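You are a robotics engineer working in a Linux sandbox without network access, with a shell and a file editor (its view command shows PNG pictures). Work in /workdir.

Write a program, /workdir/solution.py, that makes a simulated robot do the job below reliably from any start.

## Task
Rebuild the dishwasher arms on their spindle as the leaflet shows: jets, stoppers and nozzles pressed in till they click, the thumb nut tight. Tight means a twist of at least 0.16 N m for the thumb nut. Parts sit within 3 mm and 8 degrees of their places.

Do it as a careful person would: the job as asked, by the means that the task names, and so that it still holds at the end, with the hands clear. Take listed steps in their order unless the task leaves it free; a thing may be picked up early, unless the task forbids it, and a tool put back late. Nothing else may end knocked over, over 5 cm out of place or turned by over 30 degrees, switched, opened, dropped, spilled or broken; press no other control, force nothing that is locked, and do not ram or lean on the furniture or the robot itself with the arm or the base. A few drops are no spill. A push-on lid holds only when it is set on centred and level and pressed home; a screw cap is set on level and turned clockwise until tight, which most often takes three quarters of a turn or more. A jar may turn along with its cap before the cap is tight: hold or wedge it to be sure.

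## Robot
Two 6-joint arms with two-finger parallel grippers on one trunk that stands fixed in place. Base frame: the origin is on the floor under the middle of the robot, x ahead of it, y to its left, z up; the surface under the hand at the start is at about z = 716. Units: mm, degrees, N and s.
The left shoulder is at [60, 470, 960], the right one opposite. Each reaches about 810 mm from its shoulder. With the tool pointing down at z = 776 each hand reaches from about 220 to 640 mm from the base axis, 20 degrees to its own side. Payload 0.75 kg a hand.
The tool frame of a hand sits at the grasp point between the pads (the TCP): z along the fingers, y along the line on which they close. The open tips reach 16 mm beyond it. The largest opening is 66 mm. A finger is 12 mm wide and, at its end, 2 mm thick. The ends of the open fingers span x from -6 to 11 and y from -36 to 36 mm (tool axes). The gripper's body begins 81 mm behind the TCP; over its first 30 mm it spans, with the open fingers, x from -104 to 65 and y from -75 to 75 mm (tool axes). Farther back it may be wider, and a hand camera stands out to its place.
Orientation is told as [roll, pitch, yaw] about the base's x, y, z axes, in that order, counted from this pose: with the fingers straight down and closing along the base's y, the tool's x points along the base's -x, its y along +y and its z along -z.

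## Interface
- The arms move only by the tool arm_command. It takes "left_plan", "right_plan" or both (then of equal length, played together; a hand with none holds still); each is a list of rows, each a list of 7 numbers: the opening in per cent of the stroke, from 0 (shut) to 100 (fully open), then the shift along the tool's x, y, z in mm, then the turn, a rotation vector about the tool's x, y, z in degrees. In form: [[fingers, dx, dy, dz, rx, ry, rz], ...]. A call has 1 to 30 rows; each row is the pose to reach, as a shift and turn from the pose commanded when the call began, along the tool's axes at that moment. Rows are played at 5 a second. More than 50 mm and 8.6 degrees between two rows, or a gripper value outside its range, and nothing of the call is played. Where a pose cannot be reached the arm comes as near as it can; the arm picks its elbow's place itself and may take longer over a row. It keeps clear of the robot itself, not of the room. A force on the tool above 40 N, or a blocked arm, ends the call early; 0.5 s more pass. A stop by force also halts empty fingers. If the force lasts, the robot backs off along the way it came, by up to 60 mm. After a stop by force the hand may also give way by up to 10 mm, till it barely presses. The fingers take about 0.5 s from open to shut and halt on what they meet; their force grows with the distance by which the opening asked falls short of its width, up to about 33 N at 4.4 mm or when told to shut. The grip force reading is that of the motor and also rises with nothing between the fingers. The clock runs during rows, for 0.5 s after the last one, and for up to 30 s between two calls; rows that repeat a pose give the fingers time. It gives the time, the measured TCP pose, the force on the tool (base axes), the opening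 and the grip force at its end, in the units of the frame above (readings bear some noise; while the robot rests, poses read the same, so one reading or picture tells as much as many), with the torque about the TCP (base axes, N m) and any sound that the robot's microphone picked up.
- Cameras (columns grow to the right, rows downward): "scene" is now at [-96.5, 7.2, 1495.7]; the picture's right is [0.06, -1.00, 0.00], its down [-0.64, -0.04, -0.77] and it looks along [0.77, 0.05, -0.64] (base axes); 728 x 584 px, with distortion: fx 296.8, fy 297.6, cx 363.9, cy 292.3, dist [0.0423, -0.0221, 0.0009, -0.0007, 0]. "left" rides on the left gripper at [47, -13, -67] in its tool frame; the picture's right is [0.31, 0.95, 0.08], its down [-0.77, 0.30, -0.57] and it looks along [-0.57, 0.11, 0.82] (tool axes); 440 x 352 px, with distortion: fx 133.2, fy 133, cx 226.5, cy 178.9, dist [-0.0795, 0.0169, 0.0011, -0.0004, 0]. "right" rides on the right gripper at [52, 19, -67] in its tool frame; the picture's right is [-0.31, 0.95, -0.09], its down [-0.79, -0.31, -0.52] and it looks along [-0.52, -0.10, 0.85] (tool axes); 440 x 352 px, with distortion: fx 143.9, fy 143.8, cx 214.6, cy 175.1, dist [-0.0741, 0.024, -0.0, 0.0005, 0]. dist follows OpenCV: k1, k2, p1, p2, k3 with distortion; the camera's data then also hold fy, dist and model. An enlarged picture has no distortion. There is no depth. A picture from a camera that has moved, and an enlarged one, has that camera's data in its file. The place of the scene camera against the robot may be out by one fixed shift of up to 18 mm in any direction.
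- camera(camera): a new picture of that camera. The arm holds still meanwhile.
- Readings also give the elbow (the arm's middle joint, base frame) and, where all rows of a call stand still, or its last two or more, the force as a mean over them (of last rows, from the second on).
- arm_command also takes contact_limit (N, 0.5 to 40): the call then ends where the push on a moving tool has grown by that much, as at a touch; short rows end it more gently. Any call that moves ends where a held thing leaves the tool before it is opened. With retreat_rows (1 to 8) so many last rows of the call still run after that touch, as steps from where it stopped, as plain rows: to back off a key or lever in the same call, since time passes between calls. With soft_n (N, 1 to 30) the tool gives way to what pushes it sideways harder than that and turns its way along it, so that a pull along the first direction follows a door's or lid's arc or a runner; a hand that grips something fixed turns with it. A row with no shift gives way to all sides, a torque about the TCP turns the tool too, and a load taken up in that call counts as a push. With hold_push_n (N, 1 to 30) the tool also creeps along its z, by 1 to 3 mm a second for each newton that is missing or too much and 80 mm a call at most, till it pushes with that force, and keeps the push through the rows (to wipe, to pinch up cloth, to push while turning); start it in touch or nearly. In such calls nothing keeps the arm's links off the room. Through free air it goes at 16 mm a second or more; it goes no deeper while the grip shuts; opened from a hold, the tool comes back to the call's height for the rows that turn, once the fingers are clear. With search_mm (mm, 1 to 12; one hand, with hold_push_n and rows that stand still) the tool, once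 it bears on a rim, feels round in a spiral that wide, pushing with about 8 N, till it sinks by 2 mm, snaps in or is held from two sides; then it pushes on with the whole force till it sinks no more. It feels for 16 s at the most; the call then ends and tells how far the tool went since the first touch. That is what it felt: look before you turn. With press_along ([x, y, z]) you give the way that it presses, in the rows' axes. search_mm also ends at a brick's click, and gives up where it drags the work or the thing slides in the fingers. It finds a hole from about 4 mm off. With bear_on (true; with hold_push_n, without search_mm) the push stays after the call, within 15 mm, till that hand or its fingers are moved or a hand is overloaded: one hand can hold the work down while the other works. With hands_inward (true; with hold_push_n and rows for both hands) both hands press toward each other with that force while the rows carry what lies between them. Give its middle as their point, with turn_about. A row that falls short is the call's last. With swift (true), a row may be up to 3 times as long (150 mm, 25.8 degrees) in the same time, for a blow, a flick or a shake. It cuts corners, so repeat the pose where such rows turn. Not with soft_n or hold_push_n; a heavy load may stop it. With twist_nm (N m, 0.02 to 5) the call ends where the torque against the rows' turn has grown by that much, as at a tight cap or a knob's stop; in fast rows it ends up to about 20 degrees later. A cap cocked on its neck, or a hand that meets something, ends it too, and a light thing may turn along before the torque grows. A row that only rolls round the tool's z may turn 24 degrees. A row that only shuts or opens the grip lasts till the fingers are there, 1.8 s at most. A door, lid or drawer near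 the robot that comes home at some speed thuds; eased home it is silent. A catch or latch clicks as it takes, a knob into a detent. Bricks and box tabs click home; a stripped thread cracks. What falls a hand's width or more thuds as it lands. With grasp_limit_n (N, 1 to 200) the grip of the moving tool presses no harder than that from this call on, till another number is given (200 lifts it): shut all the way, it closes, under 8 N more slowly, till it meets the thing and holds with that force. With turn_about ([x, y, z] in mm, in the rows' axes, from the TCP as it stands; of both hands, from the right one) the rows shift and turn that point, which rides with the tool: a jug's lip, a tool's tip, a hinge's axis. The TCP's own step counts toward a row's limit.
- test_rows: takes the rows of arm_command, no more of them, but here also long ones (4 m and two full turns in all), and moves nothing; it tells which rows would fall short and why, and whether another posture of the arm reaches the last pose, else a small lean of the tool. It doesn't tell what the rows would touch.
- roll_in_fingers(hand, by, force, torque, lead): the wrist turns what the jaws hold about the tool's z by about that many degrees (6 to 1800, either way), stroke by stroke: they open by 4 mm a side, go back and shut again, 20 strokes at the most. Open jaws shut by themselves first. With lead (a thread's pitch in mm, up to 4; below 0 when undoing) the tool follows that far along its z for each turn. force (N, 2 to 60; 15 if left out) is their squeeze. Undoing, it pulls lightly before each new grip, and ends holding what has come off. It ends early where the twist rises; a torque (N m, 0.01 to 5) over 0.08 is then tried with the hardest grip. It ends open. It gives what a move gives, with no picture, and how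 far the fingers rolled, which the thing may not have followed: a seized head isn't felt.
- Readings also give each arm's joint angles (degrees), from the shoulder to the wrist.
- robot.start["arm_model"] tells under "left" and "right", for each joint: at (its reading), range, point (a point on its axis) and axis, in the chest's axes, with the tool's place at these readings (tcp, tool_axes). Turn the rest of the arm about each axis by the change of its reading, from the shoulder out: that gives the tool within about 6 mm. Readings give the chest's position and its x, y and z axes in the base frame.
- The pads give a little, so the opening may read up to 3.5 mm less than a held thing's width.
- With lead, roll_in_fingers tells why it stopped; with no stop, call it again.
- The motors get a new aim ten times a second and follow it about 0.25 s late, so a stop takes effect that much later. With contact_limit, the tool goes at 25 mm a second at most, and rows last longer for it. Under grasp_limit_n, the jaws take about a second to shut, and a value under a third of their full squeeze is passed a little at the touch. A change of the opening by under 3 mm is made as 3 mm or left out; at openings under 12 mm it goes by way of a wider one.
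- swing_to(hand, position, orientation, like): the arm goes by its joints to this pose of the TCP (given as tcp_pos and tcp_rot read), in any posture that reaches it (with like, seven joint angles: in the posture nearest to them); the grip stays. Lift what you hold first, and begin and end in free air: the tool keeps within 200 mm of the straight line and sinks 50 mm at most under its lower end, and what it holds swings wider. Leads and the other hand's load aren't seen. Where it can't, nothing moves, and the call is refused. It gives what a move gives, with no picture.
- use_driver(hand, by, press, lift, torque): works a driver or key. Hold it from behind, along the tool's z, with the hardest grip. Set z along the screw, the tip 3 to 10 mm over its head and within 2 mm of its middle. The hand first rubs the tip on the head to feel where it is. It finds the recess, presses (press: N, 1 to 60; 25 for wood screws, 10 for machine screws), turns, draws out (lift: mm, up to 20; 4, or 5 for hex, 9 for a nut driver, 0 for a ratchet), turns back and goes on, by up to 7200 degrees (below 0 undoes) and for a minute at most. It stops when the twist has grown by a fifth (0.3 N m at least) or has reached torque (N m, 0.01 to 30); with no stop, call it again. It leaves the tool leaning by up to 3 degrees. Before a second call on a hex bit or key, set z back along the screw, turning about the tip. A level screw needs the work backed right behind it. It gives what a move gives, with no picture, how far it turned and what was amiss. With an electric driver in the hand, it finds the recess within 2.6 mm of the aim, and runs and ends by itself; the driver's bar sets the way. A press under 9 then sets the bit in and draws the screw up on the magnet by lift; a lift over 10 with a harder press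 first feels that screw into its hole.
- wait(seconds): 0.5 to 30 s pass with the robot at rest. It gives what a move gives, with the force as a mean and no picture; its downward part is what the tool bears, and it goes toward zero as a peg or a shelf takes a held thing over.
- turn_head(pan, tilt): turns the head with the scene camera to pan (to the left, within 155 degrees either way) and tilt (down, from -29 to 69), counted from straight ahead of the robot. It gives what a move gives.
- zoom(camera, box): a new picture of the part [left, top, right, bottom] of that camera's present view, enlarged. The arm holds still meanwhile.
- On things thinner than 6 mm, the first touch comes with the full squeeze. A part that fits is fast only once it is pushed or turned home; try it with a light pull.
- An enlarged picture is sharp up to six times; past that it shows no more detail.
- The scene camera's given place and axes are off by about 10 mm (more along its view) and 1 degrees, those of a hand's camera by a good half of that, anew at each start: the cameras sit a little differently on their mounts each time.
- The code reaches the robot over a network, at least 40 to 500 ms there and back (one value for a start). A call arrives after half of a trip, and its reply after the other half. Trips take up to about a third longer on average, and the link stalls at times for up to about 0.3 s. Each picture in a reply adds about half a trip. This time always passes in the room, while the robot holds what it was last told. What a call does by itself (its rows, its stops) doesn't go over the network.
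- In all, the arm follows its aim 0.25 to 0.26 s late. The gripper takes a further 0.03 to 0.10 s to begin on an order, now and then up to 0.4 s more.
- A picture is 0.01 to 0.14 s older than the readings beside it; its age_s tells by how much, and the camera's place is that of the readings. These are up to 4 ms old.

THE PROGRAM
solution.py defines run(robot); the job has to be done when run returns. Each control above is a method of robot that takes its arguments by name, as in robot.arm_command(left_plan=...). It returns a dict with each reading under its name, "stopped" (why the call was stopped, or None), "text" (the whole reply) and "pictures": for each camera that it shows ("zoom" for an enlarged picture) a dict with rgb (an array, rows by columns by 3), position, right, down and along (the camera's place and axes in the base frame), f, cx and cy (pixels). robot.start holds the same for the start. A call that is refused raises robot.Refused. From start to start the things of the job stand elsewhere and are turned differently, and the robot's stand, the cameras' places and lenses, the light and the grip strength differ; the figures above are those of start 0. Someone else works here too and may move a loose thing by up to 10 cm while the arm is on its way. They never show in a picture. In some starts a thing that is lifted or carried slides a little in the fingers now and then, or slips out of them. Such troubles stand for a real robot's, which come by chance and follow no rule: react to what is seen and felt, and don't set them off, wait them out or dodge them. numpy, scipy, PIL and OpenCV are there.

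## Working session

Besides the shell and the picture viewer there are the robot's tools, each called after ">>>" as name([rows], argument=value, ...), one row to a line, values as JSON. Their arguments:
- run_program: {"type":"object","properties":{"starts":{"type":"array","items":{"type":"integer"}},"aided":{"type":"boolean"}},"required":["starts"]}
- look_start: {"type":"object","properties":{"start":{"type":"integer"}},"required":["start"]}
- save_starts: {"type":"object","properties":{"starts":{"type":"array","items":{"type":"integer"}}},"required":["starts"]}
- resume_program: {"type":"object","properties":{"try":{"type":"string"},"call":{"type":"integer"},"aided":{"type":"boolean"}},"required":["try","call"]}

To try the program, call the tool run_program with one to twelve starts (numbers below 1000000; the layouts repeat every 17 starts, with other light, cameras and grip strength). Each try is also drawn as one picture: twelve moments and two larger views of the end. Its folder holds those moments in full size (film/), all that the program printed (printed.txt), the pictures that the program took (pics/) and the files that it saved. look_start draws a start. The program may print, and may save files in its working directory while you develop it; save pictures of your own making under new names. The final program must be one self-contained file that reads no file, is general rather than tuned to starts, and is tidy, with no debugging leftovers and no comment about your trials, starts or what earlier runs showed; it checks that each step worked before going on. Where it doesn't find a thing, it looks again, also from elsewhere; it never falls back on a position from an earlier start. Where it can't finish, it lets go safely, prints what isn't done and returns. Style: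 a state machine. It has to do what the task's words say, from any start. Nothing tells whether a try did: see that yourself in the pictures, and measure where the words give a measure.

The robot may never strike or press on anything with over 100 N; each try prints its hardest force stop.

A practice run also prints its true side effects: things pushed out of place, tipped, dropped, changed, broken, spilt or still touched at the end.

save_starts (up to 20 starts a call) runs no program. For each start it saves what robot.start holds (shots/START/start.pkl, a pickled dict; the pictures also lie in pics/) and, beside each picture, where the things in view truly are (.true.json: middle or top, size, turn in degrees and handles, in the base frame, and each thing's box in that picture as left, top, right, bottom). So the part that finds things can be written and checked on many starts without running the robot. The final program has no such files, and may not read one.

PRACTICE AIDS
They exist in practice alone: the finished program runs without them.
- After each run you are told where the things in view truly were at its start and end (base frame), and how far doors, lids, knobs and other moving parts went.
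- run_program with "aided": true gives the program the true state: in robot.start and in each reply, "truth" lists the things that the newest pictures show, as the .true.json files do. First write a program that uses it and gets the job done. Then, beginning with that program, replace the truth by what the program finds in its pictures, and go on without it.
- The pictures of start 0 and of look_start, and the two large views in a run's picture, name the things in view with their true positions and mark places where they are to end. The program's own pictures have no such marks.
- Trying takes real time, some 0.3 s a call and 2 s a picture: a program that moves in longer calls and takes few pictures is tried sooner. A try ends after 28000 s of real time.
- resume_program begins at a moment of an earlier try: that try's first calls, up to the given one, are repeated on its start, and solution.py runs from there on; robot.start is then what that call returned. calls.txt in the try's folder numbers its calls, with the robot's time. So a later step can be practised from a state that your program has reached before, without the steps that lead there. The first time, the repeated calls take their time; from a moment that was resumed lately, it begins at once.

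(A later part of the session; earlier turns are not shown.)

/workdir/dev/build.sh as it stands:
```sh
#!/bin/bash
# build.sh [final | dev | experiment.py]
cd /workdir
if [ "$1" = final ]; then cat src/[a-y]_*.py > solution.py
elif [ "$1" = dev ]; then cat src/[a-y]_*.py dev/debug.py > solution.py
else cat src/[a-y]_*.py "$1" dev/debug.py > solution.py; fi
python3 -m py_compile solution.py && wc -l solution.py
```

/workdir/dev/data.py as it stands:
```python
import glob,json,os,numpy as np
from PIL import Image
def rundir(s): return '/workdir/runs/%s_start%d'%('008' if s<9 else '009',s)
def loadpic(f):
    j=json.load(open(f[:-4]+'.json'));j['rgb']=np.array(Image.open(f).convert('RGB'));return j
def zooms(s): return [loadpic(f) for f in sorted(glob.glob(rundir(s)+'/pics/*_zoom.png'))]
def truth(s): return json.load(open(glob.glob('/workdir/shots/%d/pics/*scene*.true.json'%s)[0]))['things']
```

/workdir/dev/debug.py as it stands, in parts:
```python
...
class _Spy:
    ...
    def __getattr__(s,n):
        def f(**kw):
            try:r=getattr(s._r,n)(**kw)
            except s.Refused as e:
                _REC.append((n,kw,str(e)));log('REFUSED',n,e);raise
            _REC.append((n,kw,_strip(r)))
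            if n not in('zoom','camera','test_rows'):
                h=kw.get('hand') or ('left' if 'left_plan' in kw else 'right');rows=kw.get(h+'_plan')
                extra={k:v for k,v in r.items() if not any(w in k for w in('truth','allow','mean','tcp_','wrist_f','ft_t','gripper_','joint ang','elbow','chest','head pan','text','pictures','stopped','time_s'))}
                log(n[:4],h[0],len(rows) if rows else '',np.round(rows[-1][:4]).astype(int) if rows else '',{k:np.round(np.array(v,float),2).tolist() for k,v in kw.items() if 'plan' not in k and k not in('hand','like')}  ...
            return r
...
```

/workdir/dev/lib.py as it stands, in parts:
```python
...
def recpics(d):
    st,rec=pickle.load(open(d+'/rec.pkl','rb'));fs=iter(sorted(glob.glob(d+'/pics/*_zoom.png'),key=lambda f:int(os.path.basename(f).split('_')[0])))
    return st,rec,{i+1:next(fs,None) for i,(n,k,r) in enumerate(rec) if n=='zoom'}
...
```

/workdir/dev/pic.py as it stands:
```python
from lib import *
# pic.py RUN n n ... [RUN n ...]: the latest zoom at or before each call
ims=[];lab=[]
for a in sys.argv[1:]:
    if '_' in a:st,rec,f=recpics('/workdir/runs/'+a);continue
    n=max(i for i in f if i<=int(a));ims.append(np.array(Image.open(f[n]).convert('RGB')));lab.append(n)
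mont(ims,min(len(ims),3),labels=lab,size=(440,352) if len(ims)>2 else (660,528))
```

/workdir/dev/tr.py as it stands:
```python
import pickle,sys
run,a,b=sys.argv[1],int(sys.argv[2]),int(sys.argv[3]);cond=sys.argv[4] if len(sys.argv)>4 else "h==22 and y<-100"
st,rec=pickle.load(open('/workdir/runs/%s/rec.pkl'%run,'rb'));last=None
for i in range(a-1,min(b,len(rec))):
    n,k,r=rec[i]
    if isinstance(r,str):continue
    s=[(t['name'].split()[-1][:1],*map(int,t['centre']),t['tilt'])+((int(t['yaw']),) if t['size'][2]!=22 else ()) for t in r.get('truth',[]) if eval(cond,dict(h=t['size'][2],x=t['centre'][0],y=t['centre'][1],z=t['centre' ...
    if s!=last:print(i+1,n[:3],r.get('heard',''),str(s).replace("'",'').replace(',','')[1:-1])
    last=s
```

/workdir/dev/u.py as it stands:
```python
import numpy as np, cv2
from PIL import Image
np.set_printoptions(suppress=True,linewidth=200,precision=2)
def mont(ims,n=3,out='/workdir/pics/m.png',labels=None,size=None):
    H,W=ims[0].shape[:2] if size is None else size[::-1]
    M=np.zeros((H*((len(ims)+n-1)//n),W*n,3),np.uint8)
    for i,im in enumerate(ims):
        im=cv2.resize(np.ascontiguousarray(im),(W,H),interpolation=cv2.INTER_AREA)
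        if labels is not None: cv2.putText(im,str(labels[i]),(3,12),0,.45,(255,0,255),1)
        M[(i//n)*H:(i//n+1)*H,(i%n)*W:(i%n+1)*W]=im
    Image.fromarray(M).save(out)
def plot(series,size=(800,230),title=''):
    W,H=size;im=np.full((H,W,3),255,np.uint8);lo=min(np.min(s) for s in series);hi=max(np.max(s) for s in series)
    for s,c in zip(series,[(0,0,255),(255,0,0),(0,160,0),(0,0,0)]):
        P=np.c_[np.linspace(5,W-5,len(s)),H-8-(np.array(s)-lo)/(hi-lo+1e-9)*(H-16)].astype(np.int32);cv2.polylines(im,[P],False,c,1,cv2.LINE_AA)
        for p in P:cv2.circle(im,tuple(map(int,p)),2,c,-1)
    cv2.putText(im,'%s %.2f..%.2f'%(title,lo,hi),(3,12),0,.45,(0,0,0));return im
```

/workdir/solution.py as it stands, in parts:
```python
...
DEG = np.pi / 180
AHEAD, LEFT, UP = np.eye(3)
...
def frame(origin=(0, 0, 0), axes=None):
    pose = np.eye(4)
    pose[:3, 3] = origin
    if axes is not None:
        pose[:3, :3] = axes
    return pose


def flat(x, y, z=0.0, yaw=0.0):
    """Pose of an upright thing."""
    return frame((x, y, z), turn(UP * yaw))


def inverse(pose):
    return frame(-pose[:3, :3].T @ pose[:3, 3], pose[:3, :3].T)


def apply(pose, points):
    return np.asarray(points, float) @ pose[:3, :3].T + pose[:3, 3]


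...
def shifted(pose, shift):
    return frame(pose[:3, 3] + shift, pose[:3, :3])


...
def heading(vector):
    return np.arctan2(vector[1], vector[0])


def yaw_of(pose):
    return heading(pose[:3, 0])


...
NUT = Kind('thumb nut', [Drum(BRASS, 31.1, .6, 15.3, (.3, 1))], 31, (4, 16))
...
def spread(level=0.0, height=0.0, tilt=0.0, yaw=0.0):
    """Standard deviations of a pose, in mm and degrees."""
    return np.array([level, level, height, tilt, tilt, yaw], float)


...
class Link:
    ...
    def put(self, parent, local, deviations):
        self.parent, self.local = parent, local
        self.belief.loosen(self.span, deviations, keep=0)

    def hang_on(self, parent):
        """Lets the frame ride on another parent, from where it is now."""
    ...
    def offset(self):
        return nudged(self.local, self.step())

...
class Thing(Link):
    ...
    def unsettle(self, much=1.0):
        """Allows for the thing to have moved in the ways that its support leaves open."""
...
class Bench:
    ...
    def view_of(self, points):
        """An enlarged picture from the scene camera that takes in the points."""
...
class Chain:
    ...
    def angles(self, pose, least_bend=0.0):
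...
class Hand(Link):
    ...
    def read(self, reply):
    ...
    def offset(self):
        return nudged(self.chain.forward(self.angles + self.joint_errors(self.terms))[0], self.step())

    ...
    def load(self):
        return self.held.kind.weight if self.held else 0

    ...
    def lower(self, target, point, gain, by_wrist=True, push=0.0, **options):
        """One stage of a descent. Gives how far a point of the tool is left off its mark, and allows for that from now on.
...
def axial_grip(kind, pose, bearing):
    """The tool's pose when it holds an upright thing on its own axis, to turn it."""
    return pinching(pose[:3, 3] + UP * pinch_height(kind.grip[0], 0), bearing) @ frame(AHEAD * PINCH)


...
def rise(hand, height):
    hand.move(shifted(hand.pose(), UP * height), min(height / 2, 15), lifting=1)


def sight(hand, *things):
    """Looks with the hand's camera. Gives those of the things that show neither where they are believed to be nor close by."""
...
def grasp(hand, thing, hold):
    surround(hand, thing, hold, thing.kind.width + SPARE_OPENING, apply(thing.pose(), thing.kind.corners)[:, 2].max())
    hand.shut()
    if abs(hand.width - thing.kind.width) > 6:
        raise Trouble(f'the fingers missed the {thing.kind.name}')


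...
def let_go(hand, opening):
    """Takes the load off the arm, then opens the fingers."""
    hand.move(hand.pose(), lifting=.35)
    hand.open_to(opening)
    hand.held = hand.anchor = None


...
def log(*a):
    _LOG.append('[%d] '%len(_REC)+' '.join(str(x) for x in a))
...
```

```bash
cd /workdir && sed -i "s/'stopped','time_s'))}/'stopped','time_s','stops so'))}/" dev/debug.py; W=150 dev/lg 044_start3 60 80 | sed 's/{.stops so.*//;s/cam \[.*//'; python3 dev/tr.py 044_start3 50 80 "name=='rinse arm'" | tr '\n' ';'; cd dev; python3 pic.py 044_start3 51 57 61 63 66 69
```

```text
[60] r 20 [64 0 1 -19] -> [408.6 -94.6 868.0] F [7 8 -5] w 41.4 
[61] r 20 [64 4 -1 -1] -> [406.6 -96.9 869.8] F [17 18 -3] w 41.4 
[62] r 5 [64 0 1 0] -> [405.4 -98.0 870.2] F [10 11 -5] w 41.4 
[63] see spin:77 wash:98 rins:92 thum:89 jet:100 
[64] r 4 [64 -4 5 38] -> [404.6 -99.9 854.6] F [2 4 6] w 41.4 
[65] see spin:76 wash:98 rins:90 thum:92 jet:81 
[66] r 1 [64 1 0 3] -> [405.8 -99.7 850.4] F [2 5 6] w 41.4 
[67] see spin:73 wash:98 rins:90 thum:91 
[68] r 2 [0 0 0 0] {'grasp_limit_n': 15.0} -> [405.0 -99.7 848.1] F [3 4 5] w 31.7 
[69] see spin:74 wash:99 rins:92 thum:85 nozz:75 
[69] RES regrip [1.94 0.04 17.91]
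[70] r 4 [0 -2 0 7] -> [405.5 -98.9 838.9] F [8 10 3] w 28.8 
[70] twist 0.08 [0. -0.4 -9.1] 103.3 [0.07 0.28 0.39 -0.05 0.59 0.28]
[71] r 6 [0 0 -2 9] -> [406.5 -98.2 837.8] F [-9 -10 4] w 28.5 
[71] twist 0.06 [0.5 -0.6 -0.9] 102.3 [0.08 1.61 -0.33 0.04 0.8 0.6]
[72] r 4 [0 0 -1 1] -> [407.7 -97.5 837.0] F [-10 -12 6] w 28.3 
[72] twist 0.05 [0.6 -0.7 -0.8] 101.5 [0.05 1.55 -0.2 0.22 0.56 0.4]
[73] r 4 [0 0 -1 1] -> [409.1 -97.3 837.1] F [-8 -7 8] w 28.3 
[73] twist 0.07 [0.6 -0.8 0.] 101.5 [0.08 1.3 0.44 0.21 -0.29 0.73]
[74] r 4 [0 0 -1 0] -> [409.7 -97.9 837.1] F [-12 -13 7] w 28.3 
[74] twist 0.18 [0.1 -0.9 -0.1] 101.4 [0.03 1.7 -0.32 0.31 0.48 0.83]
[75] r 4 [0 0 -1 0] -> [410.4 -98.5 836.9] F [-12 -13 6] w 28.3 
[75] twist 0.15 [-0.1 -0.6 -0.3] 101.1 [0.02 1.42 0.17 0.3 -0.1 0.63]
[76] r 5 [0 0 -1 0] -> [410.8 -99.7 836.8] F [6 6 16] w 28.5 
[76] twist 0.21 [-0. -0.7 -0.2] 100.9 [0.05 1.09 0.8 0.28 -0.88 0.76]
[77] r 6 [0 0 -1 0] -> [410.5 -100.6 836.9] F [6 7 16] w 28.5 
[77] twist 0.29 [0. -0.4 0.] 101.0 [0.06 1.09 0.86 0.25 -0.95 1.09]
[78] r 6 [0 0 -1 0] -> [409.5 -101.3 836.8] F [9 8 16] w 28.5 
[78] twist 0.25 [-0.1 -0.2 -0.1] 100.9 [0.06 1.05 0.92 0.21 -1.02 1.22]
[79] r 6 [0 0 -1 0] -> [408.8 -100.8 836.9] F [-3 -4 2] w 28.3 stopped in row 4 (right hand): the force on the tool passed its limit at 40 N (the read
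[79] TROUBLE the right arm stopped in row 4 (right hand): the force on the tool passed its limit at 40 N (the readings are from after the stop); the c
[79] Traceback (most recent call last):
50 arm  (a 407 -97 811 0 -88);72 arm  (a 408 -97 811 1 -92);73 arm  (a 408 -97 811 1 -101);74 arm  (a 408 -97 811 1 -112);75 arm  (a 408 -97 811 2 -123);76 arm  (a 408 -97 811 2 -149);77 arm  (a 408 -98 811 1 -173);78 arm  (a 408 -98 811 1 162);79 arm  (a 408 -97 811 0 150);
```

View /workdir/pics/m.png

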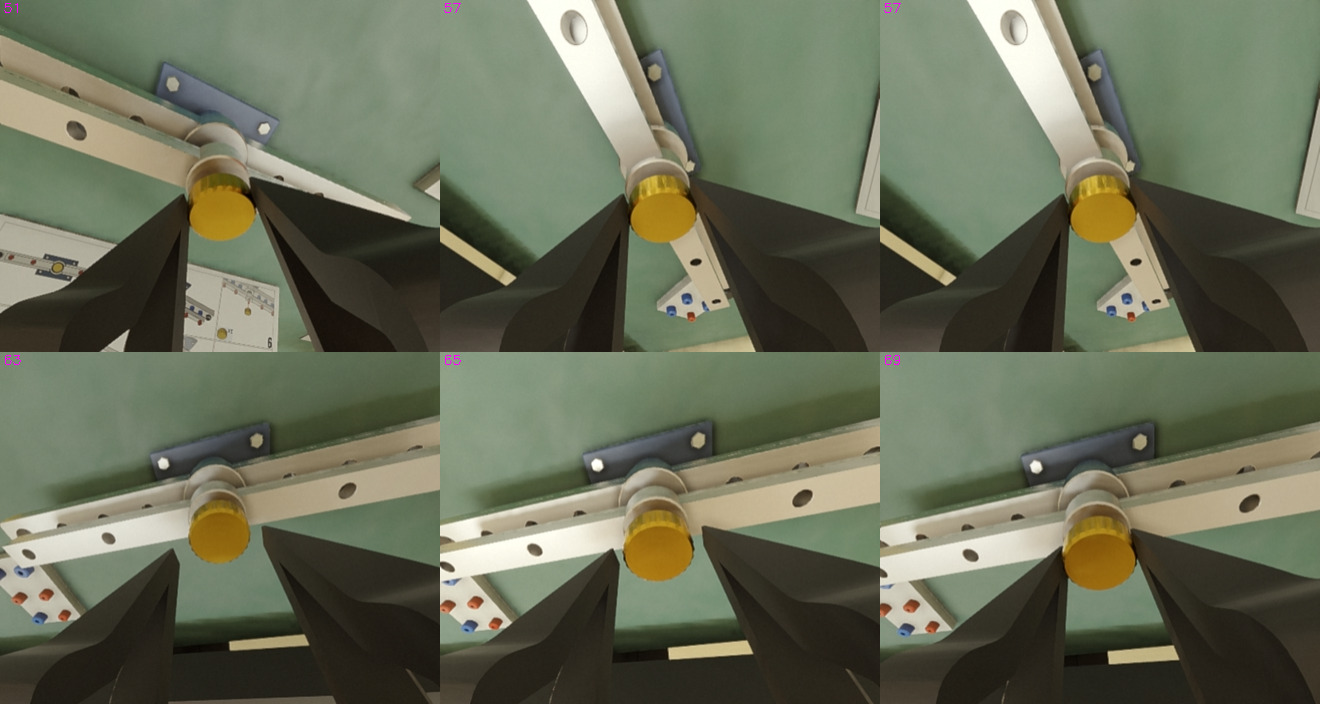

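```bash
cd /workdir && ls runs/044_start3/film | tail -4; cat > dev/x19.py <<'E'
def _experiment(job):
    for h in job.hands:h.trim=np.zeros(6);h.read(job.robot.start);h.aim,h.goal=h.reading,h.angles
    hand,nut,spindle=job.plan.hand,job.thing,job.bench.spindle
    job.bench.rinse_arm.put(spindle,flat(0,0,83,yaw_of(job.bench.rinse_arm.offset())-122*DEG),spread(.3,.3,1,4))
    nut.put(spindle,frame(UP*110),spread(.7,4,2))
    def rep(t):
        nut.unsettle(5);sight(hand,nut);job.bench.view_of(apply(nut.pose(),NUT.corners));log('RES',t,nut.offset()[:3,2:].T.ravel(),(inverse(hand.pose())@nut.pose())[:3,3],hand.width)
    rep('end')
    let_go(hand,43);rise(hand,25);rep('up')
    for stroke in range(4):
        bearing=heading(-hand.pose()[:3,0])+hand.angles[5]+140*DEG
        hold=inverse(nut.pose())@shifted(axial_grip(NUT,nut.pose(),bearing),UP*2)
        grasp(hand,nut,hold);rep('grip');nut.hang_on(hand);hand.held=nut
        hold=inverse(nut.offset());pose=flat(*nut.pose()[:3,3],yaw_of(nut.pose()));T=[]
        while hand.angles[5]<125*DEG and hand.twist<.6:
            pose=pose@flat(0,0,-.15,-28*DEG)
            miss=hand.lower(pose@hold,nut.offset()[:3,3],0)
            T.append('%d/%.1f'%(100*hand.twist,nut.pose()[2,3]))
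        log('RES',*T,hand.force,hand.heard)
        nut.hang_on(spindle);rep('turned');done=hand.twist>=.6
        let_go(hand,43);rise(hand,25);rep('up')
        if done:break
E
dev/build.sh dev/x19.py; python3 - >> solution.py <<'P'
import pickle,base64
print('_RESUME=%r'%{(0,0,0):base64.b64encode(pickle.load(open('runs/044_start3/snap.pkl','rb'))[0])})
P
tail -2 runs/044_start3/calls.txt | cut -c1-100
```

```text
08_353s.png
09_452s.png
10_588s.png
11_714s.png
1905 solution.py
461 712.1 s arm_command
462 713.6 s arm_command
```

>>> resume_program(try="044_start3", call=462, aided=true)

```text
start 3: the program ran to its end; ended at 929 s after 147 calls; force stops 1, the hardest at 40 N; side effects: none; picture: runs/045_start3/film.png
truly, at the start (base frame, mm): thrust washer middle [454.0, 146.0, 721.0], turned -95.0 degrees; wash arm middle [485.0, -97.0, 731.0], turned -98.0 degrees; spacer bush middle [498.0, 132.0, 726.0], turned -100.0 degrees; rinse arm middle [564.0, -71.0, 728.0], turned -87.0 degrees; wash jet middle [391.0, -395.0, 736.0], turned 18.0 degrees; wash jet middle [329.0, -387.0, 735.0], turned -37.0 degrees; wash jet middle [365.0, -360.0, 735.0], turned 51.0 degrees; wash jet middle [253.0, 200.0, 735.0], turned -162.0 degrees; wash jet middle [343.0, 201.0, 735.0], turned -170.0 degrees; wash jet middle [344.0, 157.0, 735.0], turned 165.0 degrees; clean-out stopper middle [401.0, -333.0, 735.0], turned -142.0 degrees; clean-out stopper middle [427.0, -369.0, 735.0], turned -79.0 degrees; rinse nozzle middle [299.0, 156.0, 735.0], turned -39.0 degrees; rinse nozzle middle [298.0, 200.0, 735.0], turned -145.0 degrees; rinse nozzle middle [355.0, -422.0, 735.0], turned -76.0 degrees; rinse nozzle middle [254.0, 156.0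, 735.0], turned 106.0 degrees
truly, at the end (base frame, mm): wash arm middle [408.0, -98.0, 772.0], turned 91.0 degrees; spacer bush middle [408.0, -97.0, 793.0], turned -179.0 degrees; rinse arm middle [408.0, -97.0, 811.0], turned 150.0 degrees; wash jet middle [391.0, -395.0, 736.0], turned 18.0 degrees; wash jet middle [329.0, -387.0, 735.0], turned -37.0 degrees; wash jet middle [365.0, -360.0, 735.0], turned 51.0 degrees; wash jet middle [253.0, 200.0, 735.0], turned -162.0 degrees; wash jet middle [343.0, 201.0, 735.0], turned -170.0 degrees; wash jet middle [344.0, 157.0, 735.0], turned 165.0 degrees; clean-out stopper middle [401.0, -333.0, 735.0], turned -142.0 degrees; clean-out stopper middle [427.0, -369.0, 735.0], turned -79.0 degrees; rinse nozzle middle [299.0, 156.0, 735.0], turned -39.0 degrees; rinse nozzle middle [298.0, 200.0, 735.0], turned -145.0 degrees; rinse nozzle middle [355.0, -422.0, 735.0], turned -76.0 degrees; rinse nozzle middle [254.0, 156.0, 735.0], turned 106.0 degrees; thumb nut middle [408.0, -97.0, 833.0], turned -55.0 degrees
```

```bash
cd /workdir && W=200 dev/sm 045; cd dev; python3 - <<'E'
from lib import *
st,rec,f=recpics('/workdir/runs/045_start3');n=[i for i in f if rec[i-1][1]['camera']=='scene'][:12]
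mont([cv2.resize(np.array(Image.open(f[i]).convert('RGB'))[212:392,274:454],(320,320),interpolation=cv2.INTER_CUBIC) for i in n],4,labels=n)
E
```

```text
045_start3
[2] end [0.0 -0.0 1 -0.2 -0.7 112.5] [0.5 0.3 6.6] 28.3
[7] up [0.0 -0.0 1 -0.4 -0.6 112.0] [-2.3 -2.0 45.2 ] 43.5
[25] grip [-0.0 -0.0 1 -0.5 -1.0 111.5] [1.5 -0.1 19.7 ] 31.5
[35] 7/110.9 5/110.6 3/110.4 0/110.5 1/110.1 0/110 5/109.8 7/109.6 8/109.5 13/109.3 [-9.1 -13.4 1.1] 
[37] turned [0 -0.0 1 0.1 -0.8 109.9] [1.2 -0.3 19.1] 31.5
[42] up [-0 -0.0 1 -0.0 -0.7 109.8] [3.0 -0.6 57.8] 43.5
[60] grip [-0.0 0.0 1 -0.4 -0.9 110.3] [2.1 0.0 19.1] 30.8
[70] 10/108.7 3/108.5 7/108.4 4/108.6 9/108.7 3/108.2 6/108.3 7/108.2 15/107.9 9/107.7 [6.6 4.7 9 ] 
[72] turned [0 -0.0 1 -0.1 -0.7 108.7] [1.2 -0.1 18.4] 30.6
[77] up [-0 -0.0 1 -0.1 -0.7 108.7] [0.5 -0.8 55.7] 42.6
[95] grip [-0.0 0.0 1 -0.5 -1.0 109.2] [1.8 0.0 22.1] 30.6
[105] 9/108.3 2/108 10/108.2 4/108.1 7/107.9 11/108.1 12/107.7 3/107.5 8/107.2 14/107.1 [7.3 6.9 10.1] 
[107] turned [-0 -0.0 1 -0.2 -0.7 107.8] [1.2 -0.1 21.7] 30.6
[112] up [-0 -0.0 1 -0.2 -0.7 107.8] [0.5 -1.6 58.4] 43.5
[130] grip [-0.0 0.0 1 -0.4 -1.0 108.3] [1.0 0.0 22.9] 30.8
[140] 4/106.2 1/106.3 2/106.4 4/106.1 4/106.2 4/106.2 4/106 14/105.8 9/105.6 11/105.4 [11.3 10.7 10.8] 
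[142] turned [-0 -0.0 1 -0.0 -0.8 106.5] [-0.0 -0.1 22 ] 30.6
[147] up [-0.0 -0.0 1 -0.1 -0.7 106.5] [-1.4 -2.3 61.4] 43.5
```

View /workdir/pics/m.png

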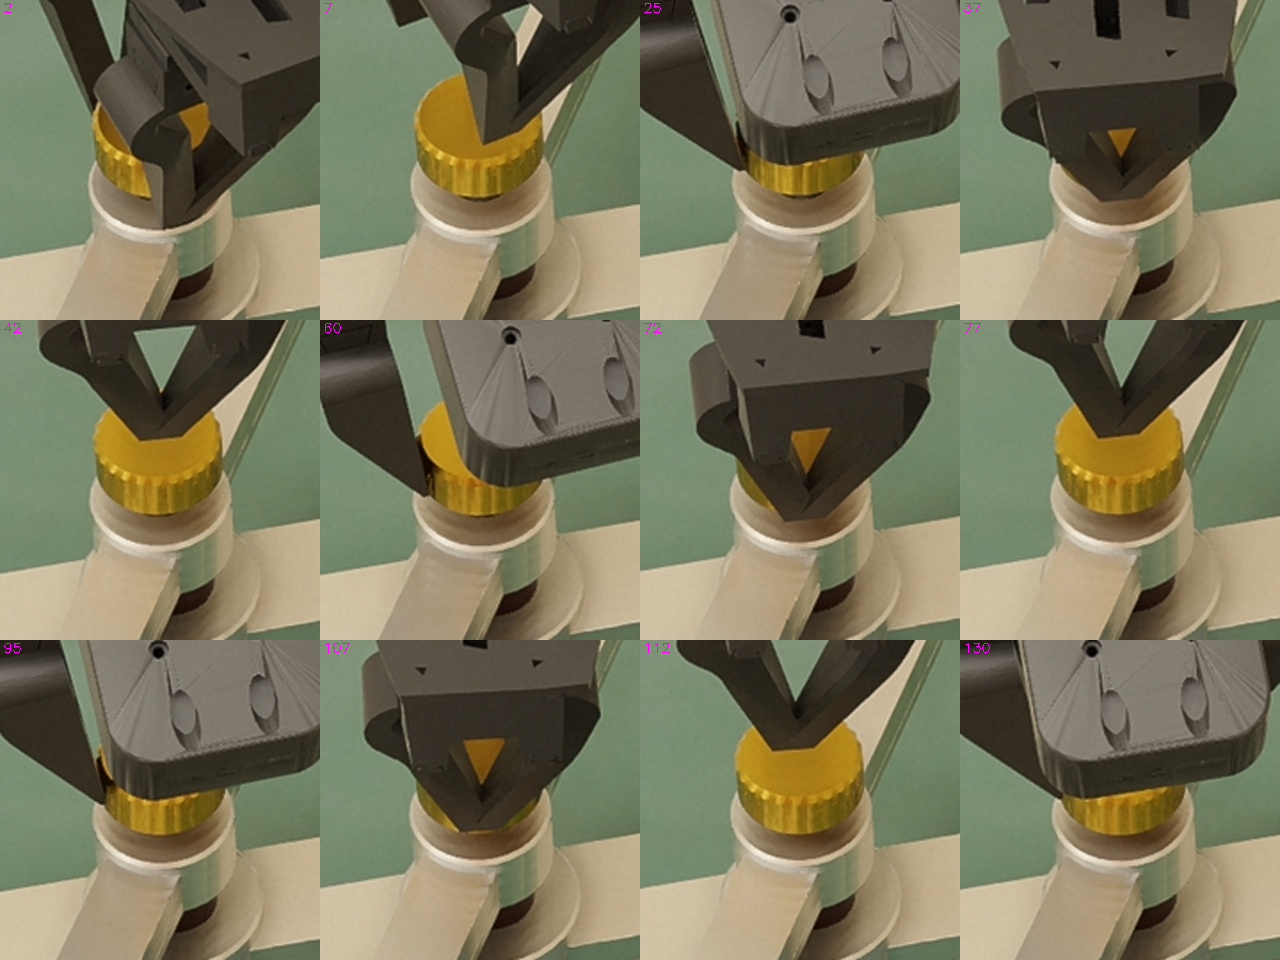

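```bash
cd /workdir && ls && ls src dev && wc -l src/* && cat src/a_geom* src/b_solids* src/c_kit*
```

```text
__pycache__
dev
pics
runs
shots
solution.py
src
start0
dev:
aim.py
an1.py
an2.py
base0.py
build.sh
crop.py
data.py
debug.py
ed.py
jd.py
jd2.py
kin0.py
lg
lib.py
mont.py
off.py
off1.py
off2.py
off3.py
off4.py
off5.py
off6.py
ortho0.py
pic.py
pre1.py
replay.py
resume.sh
sm
t1.py
t10.py
t11.py
t12.py
t13.py
t14.py
t15.py
t16.py
t17.py
t2.py
t3.py
t4.py
t5.py
t6.py
t7.py
t8.py
t9.py
tr.py
u.py
variant.py
x1.py
x10.py
x11.py
x12.py
x13.py
x14.py
x15.py
x16.py
x17.py
x18.py
x19.py
x2.py
x3.py
x4.py
x5.py
x6.py
x7.py
x8.py
x9.py
xv.py

src:
a_geom.py
b_solids.py
c_kit.py
d_belief.py
e_view.py
f_chart.py
g_bench.py
h_hand.py
i_plan.py
j_moves.py
k_job.py
   86 src/a_geom.py
  167 src/b_solids.py
   54 src/c_kit.py
  114 src/d_belief.py
  166 src/e_view.py
  111 src/f_chart.py
  137 src/g_bench.py
  265 src/h_hand.py
  179 src/i_plan.py
  210 src/j_moves.py
  322 src/k_job.py
 1811 total
import itertools
from collections import Counter, namedtuple
from enum import Enum

import cv2
import numpy as np
from scipy import ndimage
from scipy.spatial import ConvexHull
from scipy.spatial.transform import Rotation

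# ---------------------------------------------------------------- geometry

DEG = np.pi / 180
AHEAD, LEFT, UP = np.eye(3)
FINGERS_DOWN = np.diag([-1.0, 1.0, -1.0])


def turn(vector):
    """Rotation matrix of a rotation vector."""
    return cv2.Rodrigues(np.asarray(vector, float))[0]


def turn_vector(matrix):
    return Rotation.from_matrix(matrix).as_rotvec()


def frame(origin=(0, 0, 0), axes=None):
    pose = np.eye(4)
    pose[:3, 3] = origin
    if axes is not None:
        pose[:3, :3] = axes
    return pose


def flat(x, y, z=0.0, yaw=0.0):
    """Pose of an upright thing."""
    return frame((x, y, z), turn(UP * yaw))


def inverse(pose):
    return frame(-pose[:3, :3].T @ pose[:3, 3], pose[:3, :3].T)


def apply(pose, points):
    return np.asarray(points, float) @ pose[:3, :3].T + pose[:3, 3]


def nudged(pose, step):
    """The pose shifted by step[:3] and turned by step[3:] about its own origin."""
    return frame(pose[:3, 3] + step[:3], turn(step[3:]) @ pose[:3, :3])


def shifted(pose, shift):
    return frame(pose[:3, 3] + shift, pose[:3, :3])


def gap(pose, other):
    """The step that nudges other onto pose."""
    return np.r_[pose[:3, 3] - other[:3, 3], turn_vector(pose[:3, :3] @ other[:3, :3].T)]


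def heading(vector):
    return np.arctan2(vector[1], vector[0])


def yaw_of(pose):
    return heading(pose[:3, 0])


def lean_of(pose):
    """How far the fingers of a tool point from straight down."""
    return np.arccos(np.clip(-pose[2, 2], -1, 1))


def wrapped(angle, period=2 * np.pi):
    return (angle + period / 2) % period - period / 2


def length(vector):
    return float(np.linalg.norm(vector))


def unit(vectors):
    return vectors / np.maximum(np.linalg.norm(vectors, axis=-1, keepdims=True), 1e-9)


# ---------------------------------------------------------------- solids and their outlines

# For each paint, the mix of red, green, blue and warmth that is higher inside an outline than outside.
BRIGHT, BLACK, BLUE, RED, YELLOW, NAVY, BRASS = range(7)
PAINT_MIX = np.array([[.5, 0, .5, 0], [.2, -1.3, -.1, 0], [-.8, 0, .6, 0], [.6, -.8, 0, 0], [.8, 0, -.8, 0],
                      [-.3, -1, 1, 0], [0, 0, 0, 1]], np.float32)


def ring(radius, spacing):
    """Outward and tangent directions round a level circle."""
    count = int(np.clip(2 * np.pi * radius / spacing, 12, 72))
    angles = (np.arange(count) + .5) * 2 * np.pi / count
    outward = np.c_[np.cos(angles), np.sin(angles), np.zeros(count)]
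    return outward, np.cross(UP, outward)


def slab_span(start, rays, low, high):
    """Where rays enter and leave the range low..high of one coordinate."""
    rays = np.where(np.abs(rays) < 1e-9, 1e-9, rays)
    first, second = (low - start) / rays, (high - start) / rays
    return np.minimum(first, second), np.maximum(first, second)


class Solid:
    """A convex piece of a thing, in the thing's frame."""
    paint, bevels, corners = BLACK, (0.0, 0.0), None

    def outline(self, eye, spacing):
        """The edges to look for from the eye: runs of points, tangents and outward directions."""
        return []

    def hides(self, eye, rays, grow):
        """Where rays from the eye enter and leave the solid, grown by so much."""
        return np.ones(len(rays)), np.zeros(len(rays))


class Block(Solid):
    """A centred box, seen by the rim of its top."""

    def __init__(self, paint, long, wide, bottom, top):
        self.paint = paint
        self.low, self.high = np.array([-long / 2, -wide / 2, bottom]), np.array([long / 2, wide / 2, top])
        self.corners = np.array(list(itertools.product(*zip(self.low, self.high))))

    def outline(self, eye, spacing):
        parts = []
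        for axis, side in itertools.product((0, 1), (-1, 1)):
            along, outward = np.eye(3)[axis], side * np.eye(3)[1 - axis]
            half = self.high[axis] - 1.5
            steps = np.linspace(-half, half, int(np.clip(2 * half / spacing, 3, 130)))
            points = outward * self.high[1 - axis] + UP * self.high[2] + steps[:, None] * along
            parts.append((points, np.tile(along, (len(steps), 1)), np.tile(outward, (len(steps), 1))))
        return parts

    def hides(self, eye, rays, grow):
        spans = [slab_span(eye[i], rays[:, i], self.low[i] - grow, self.high[i] + grow) for i in range(3)]
        return np.max([s[0] for s in spans], 0), np.min([s[1] for s in spans], 0)


class Slab(Block):
    """A painted box, seen by its silhouette."""

    def outline(self, eye, spacing):
        return [(points - UP * (self.high - self.low) * ((eye - points[0]) @ outward[0] > 0), tangents, outward)
                for points, tangents, outward in super().outline(eye, spacing)]


class Post(Solid):
    """An upright cylinder that only hides what is behind it."""

    def __init__(self, paint, diameter, bottom, top, x=0.0, y=0.0):
        self.paint, self.radius, self.bottom, self.top = paint, diameter / 2, bottom, top
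        self.centre = np.array([x, y, 0.0])
        self.corners = np.vstack([self.centre + ring(self.radius, 5)[0] * self.radius + UP * z for z in (bottom, top)])

    def hides(self, eye, rays, grow):
        offset = (eye - self.centre)[:2]
        a = (rays[:, :2] ** 2).sum(1) + 1e-9
        b = rays[:, :2] @ offset
        square = b * b - a * (offset @ offset - (self.radius + grow) ** 2)
        root = np.where(square > 0, np.sqrt(np.abs(square)), -1.0)
        enter, leave = slab_span(eye[2], rays[:, 2], self.bottom - grow, self.top + grow)
        return np.maximum(enter, (-b - root) / a), np.minimum(leave, (-b + root) / a)


class Disc(Post):
    """A cylinder with mirroring sides, seen by the rim of its top."""

    def outline(self, eye, spacing):
        outward, tangents = ring(self.radius, spacing)
        return [(self.centre + outward * self.radius + UP * self.top, tangents, outward)]


class Drum(Post):
    """A painted cylinder with bevelled ends, seen by its silhouette."""

    def __init__(self, paint, diameter, bottom, top, bevels=(0.0, 0.0)):
        super().__init__(paint, diameter, bottom, top)
        self.bevels = bevels

    def outline(self, eye, spacing):
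        outward, tangents = ring(self.radius, spacing)
        (lower, upper), r = self.bevels, self.radius
        corners = [(r - lower, self.bottom), (r, self.bottom + lower), (r, self.top - upper), (r - upper, self.top)]
        faces = [(0, -1), (1, -1), (1, 0), (1, 1), (0, 1)]
        parts = []
        for (radius, z), before, after in zip(corners, faces, faces[1:]):
            points = outward * radius + UP * z
            normals = [outward * side + UP * rise for side, rise in (before, after)]
            facing = [((eye - points) * normal).sum(1) > 0 for normal in normals]
            edge = facing[0] != facing[1]
            parts.append((points[edge], tangents[edge], unit(normals[0] + normals[1])[edge]))
        away = length(eye[:2])
        if away > 1.5 * r:
            low, high = self.bottom + lower, self.top - upper
            count = int(np.clip((high - low) * away / length(eye) / spacing, 1, 12))
            heights = low + (np.arange(count) + .5) / count * (high - low)
            for side in (-1, 1):
                normal = turn(UP * (heading(eye) + side * np.arccos(r / away)))[:, 0]
                parts.append((normal * r + heights[:, None] * UP, np.tile(UP, (count, 1)), np.tile(normal, (count, 1))))
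        return parts


class Hole(Solid):
    """The mouth of a bore in a top face."""

    def __init__(self, paint, diameter, z, x=0.0):
        self.paint, self.radius, self.centre = paint, diameter / 2, np.array([x, 0.0, z])

    def outline(self, eye, spacing):
        if eye[2] <= self.centre[2]:
            return []
        outward, tangents = ring(self.radius, spacing)
        return [(self.centre + outward * self.radius, tangents, -outward)]



class Hull(Solid):
    """The hull of rectangles, each given as its z, its span in x and its span in y."""

    def __init__(self, sections, side=1):
        self.side = side
        self.corners = np.array([(x, side * y, z) for z, xs, ys in sections for x in xs for y in ys], float)
        self.planes = ConvexHull(self.corners).equations

    def hides(self, eye, rays, grow):
        speed = rays @ self.planes[:, :3].T + 1e-9
        cross = (grow - self.planes @ np.r_[eye, 1]) / speed
        return np.where(speed < 0, cross, -np.inf).max(1), np.where(speed > 0, cross, np.inf).min(1)


class Blade(Hull):
    """The tapered end of a finger, seen by three of its edges."""

    def outline(self, eye, spacing):
        edges = [((7.46, 1.87, 16), (.202, .44, -1), (1, 1, 0), 2, 30)]
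        if self.side * eye[1] < -6:
            edges += [((-2.46, -.07, 16), (-.354, .098, -1), (-1, 0, 0), 2, 40),
                      ((2.5, -.07, 16), (.5, 0, 0), (0, 0, 1), -7, 7)]
        mirror = np.array([1, self.side, 1])
        parts = []
        for origin, along, outward, first, last in edges:
            points = origin + np.arange(first, last + .1, 2)[:, None] * along
            parts.append(tuple(np.broadcast_to(v, points.shape) * mirror for v in (points, along, outward)))
        return parts


# ---------------------------------------------------------------- the kit and the gripper (mm)

class Kind:
    """A sort of thing. Its origin is the middle of its foot; it is gripped between the heights grip, where it is width across."""

    def __init__(self, name, solids, width=0.0, grip=(0, 0), weight=0.0):
        self.name, self.solids, self.width, self.grip, self.weight = name, solids, width, grip, weight
        self.paint = solids[0].paint
        self.bodies = [solid for solid in solids if solid.corners is not None]
        self.corners = np.vstack([solid.corners for solid in self.bodies])
        self.height = self.corners[:, 2].max()


STEM = 10


def plug(name, paint, head, stem, *bore):
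    return Kind(name, [Drum(paint, head, STEM, 22, (0, 1.5)), Post(BRIGHT, stem, 0, STEM), *bore], head, (STEM + 2, 22))


def mirrored(*places):
    return [side * place for place in places for side in (-1, 1)]


JET_HOLES, STOPPER_HOLES, NOZZLE_HOLES = mirrored(55, 95, 135), mirrored(174), mirrored(75, 140)
RACK_SEATS = [(x, y, 16 - STEM) for x in (-45, 0, 45) for y in mirrored(22)]

SPINDLE = Kind('spindle', [Slab(NAVY, 109.5, 69.5, .3, 7.7), Disc(BRIGHT, 39.2, 7.6, 35), Post(BRIGHT, 13, 35, 105),
                           Disc(BRIGHT, 5.8, 35, 112.6)]
               + [Disc(BRIGHT, 8.9, 7.6, 12.4, x, y) for x in mirrored(43) for y in mirrored(24)])
WASH_ARM = Kind('wash arm', [Block(BRIGHT, 379.7, 33.7, 0, 20), Disc(BRIGHT, 47.1, 0, 25.8), Hole(BRIGHT, 13.5, 25.8)]
                + [Hole(BRIGHT, 11.85, 20, x) for x in JET_HOLES] + [Hole(BRIGHT, 17.5, 20, x) for x in STOPPER_HOLES],
                48, (0, 26), weight=4.5)
RINSE_ARM = Kind('rinse arm', [Block(BRIGHT, 309.7, 19.7, 0, 16), Disc(BRIGHT, 35.4, 0, 19.9), Hole(BRIGHT, 13.4, 19.9)]
                 + [Hole(BRIGHT, 9.15, 16, x) for x in NOZZLE_HOLES], 36, (0, 20), weight=2)
RACK = Kind('rack', [Block(BRIGHT, 126, 80, 0, 16)], 28, (9, 16), weight=1.5)    # gripped between the stoppers' holes
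JET = plug('jet', BLUE, 18, 10, Hole(BRIGHT, 7, 22))
STOPPER = plug('stopper', BLACK, 23, 16)
NOZZLE = plug('nozzle', RED, 15, 8, Hole(BRIGHT, 4.2, 22))
WASHER = Kind('thrust washer', [Drum(YELLOW, 34, 0, 6, (.6, .6)), Hole(YELLOW, 13.3, 6)], 34, (0, 6))
BUSH = Kind('spacer bush', [Drum(BLACK, 24, 0, 16, (.5, .5)), Hole(BRIGHT, 13.3, 16)], 24, (2, 16))
NUT = Kind('thumb nut', [Drum(BRASS, 31.1, .6, 15.3, (.3, 1))], 31, (4, 16))
ARMS = WASH_ARM, RINSE_ARM

BLADE = [(16.5, (-3, 8), (-.3, 2.3)), (-30, (-19, 17), (4, 22.5)), (-56, (-28, 15), (6.5, 30))]
KNUCKLE = [(-27, (0, 17), (4, 20)), (-35, (0, 22), (4.5, 21)), (-45, (0, 23), (5.5, 24)), (-58, (-20, 20), (7, 30))]
CARRIAGE = [(-50, (-26, 27), (6, 30)), (-76, (-21, 21), (7, 30))]
RAIL = [(-76, (-21, 21), (-77, 77)), (-98, (-38, 32), (-77, 77)), (-112, (-38, 32), (-77, 77))]
HAND_CAMERA = [(-67, (42, 62), (-30, 30)), (-82, (20, 70), (-30, 30)), (-96, (20, 62), (-30, 30))]
BRACKET = [(-93, (-104, -92), (-25, 25)), (-118, (-114, -40), (-25, 25)), (-140, (-80, -40), (-25, 25))]
DECK = np.array([(x, y, 845) for x in (0, 185) for y in mirrored(700)])    # the top that the arms stand on, in the base frame
FINGERS = {side: Kind('finger', [Blade(BLADE, side), Hull(KNUCKLE, side)]) for side in (-1, 1)}
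```

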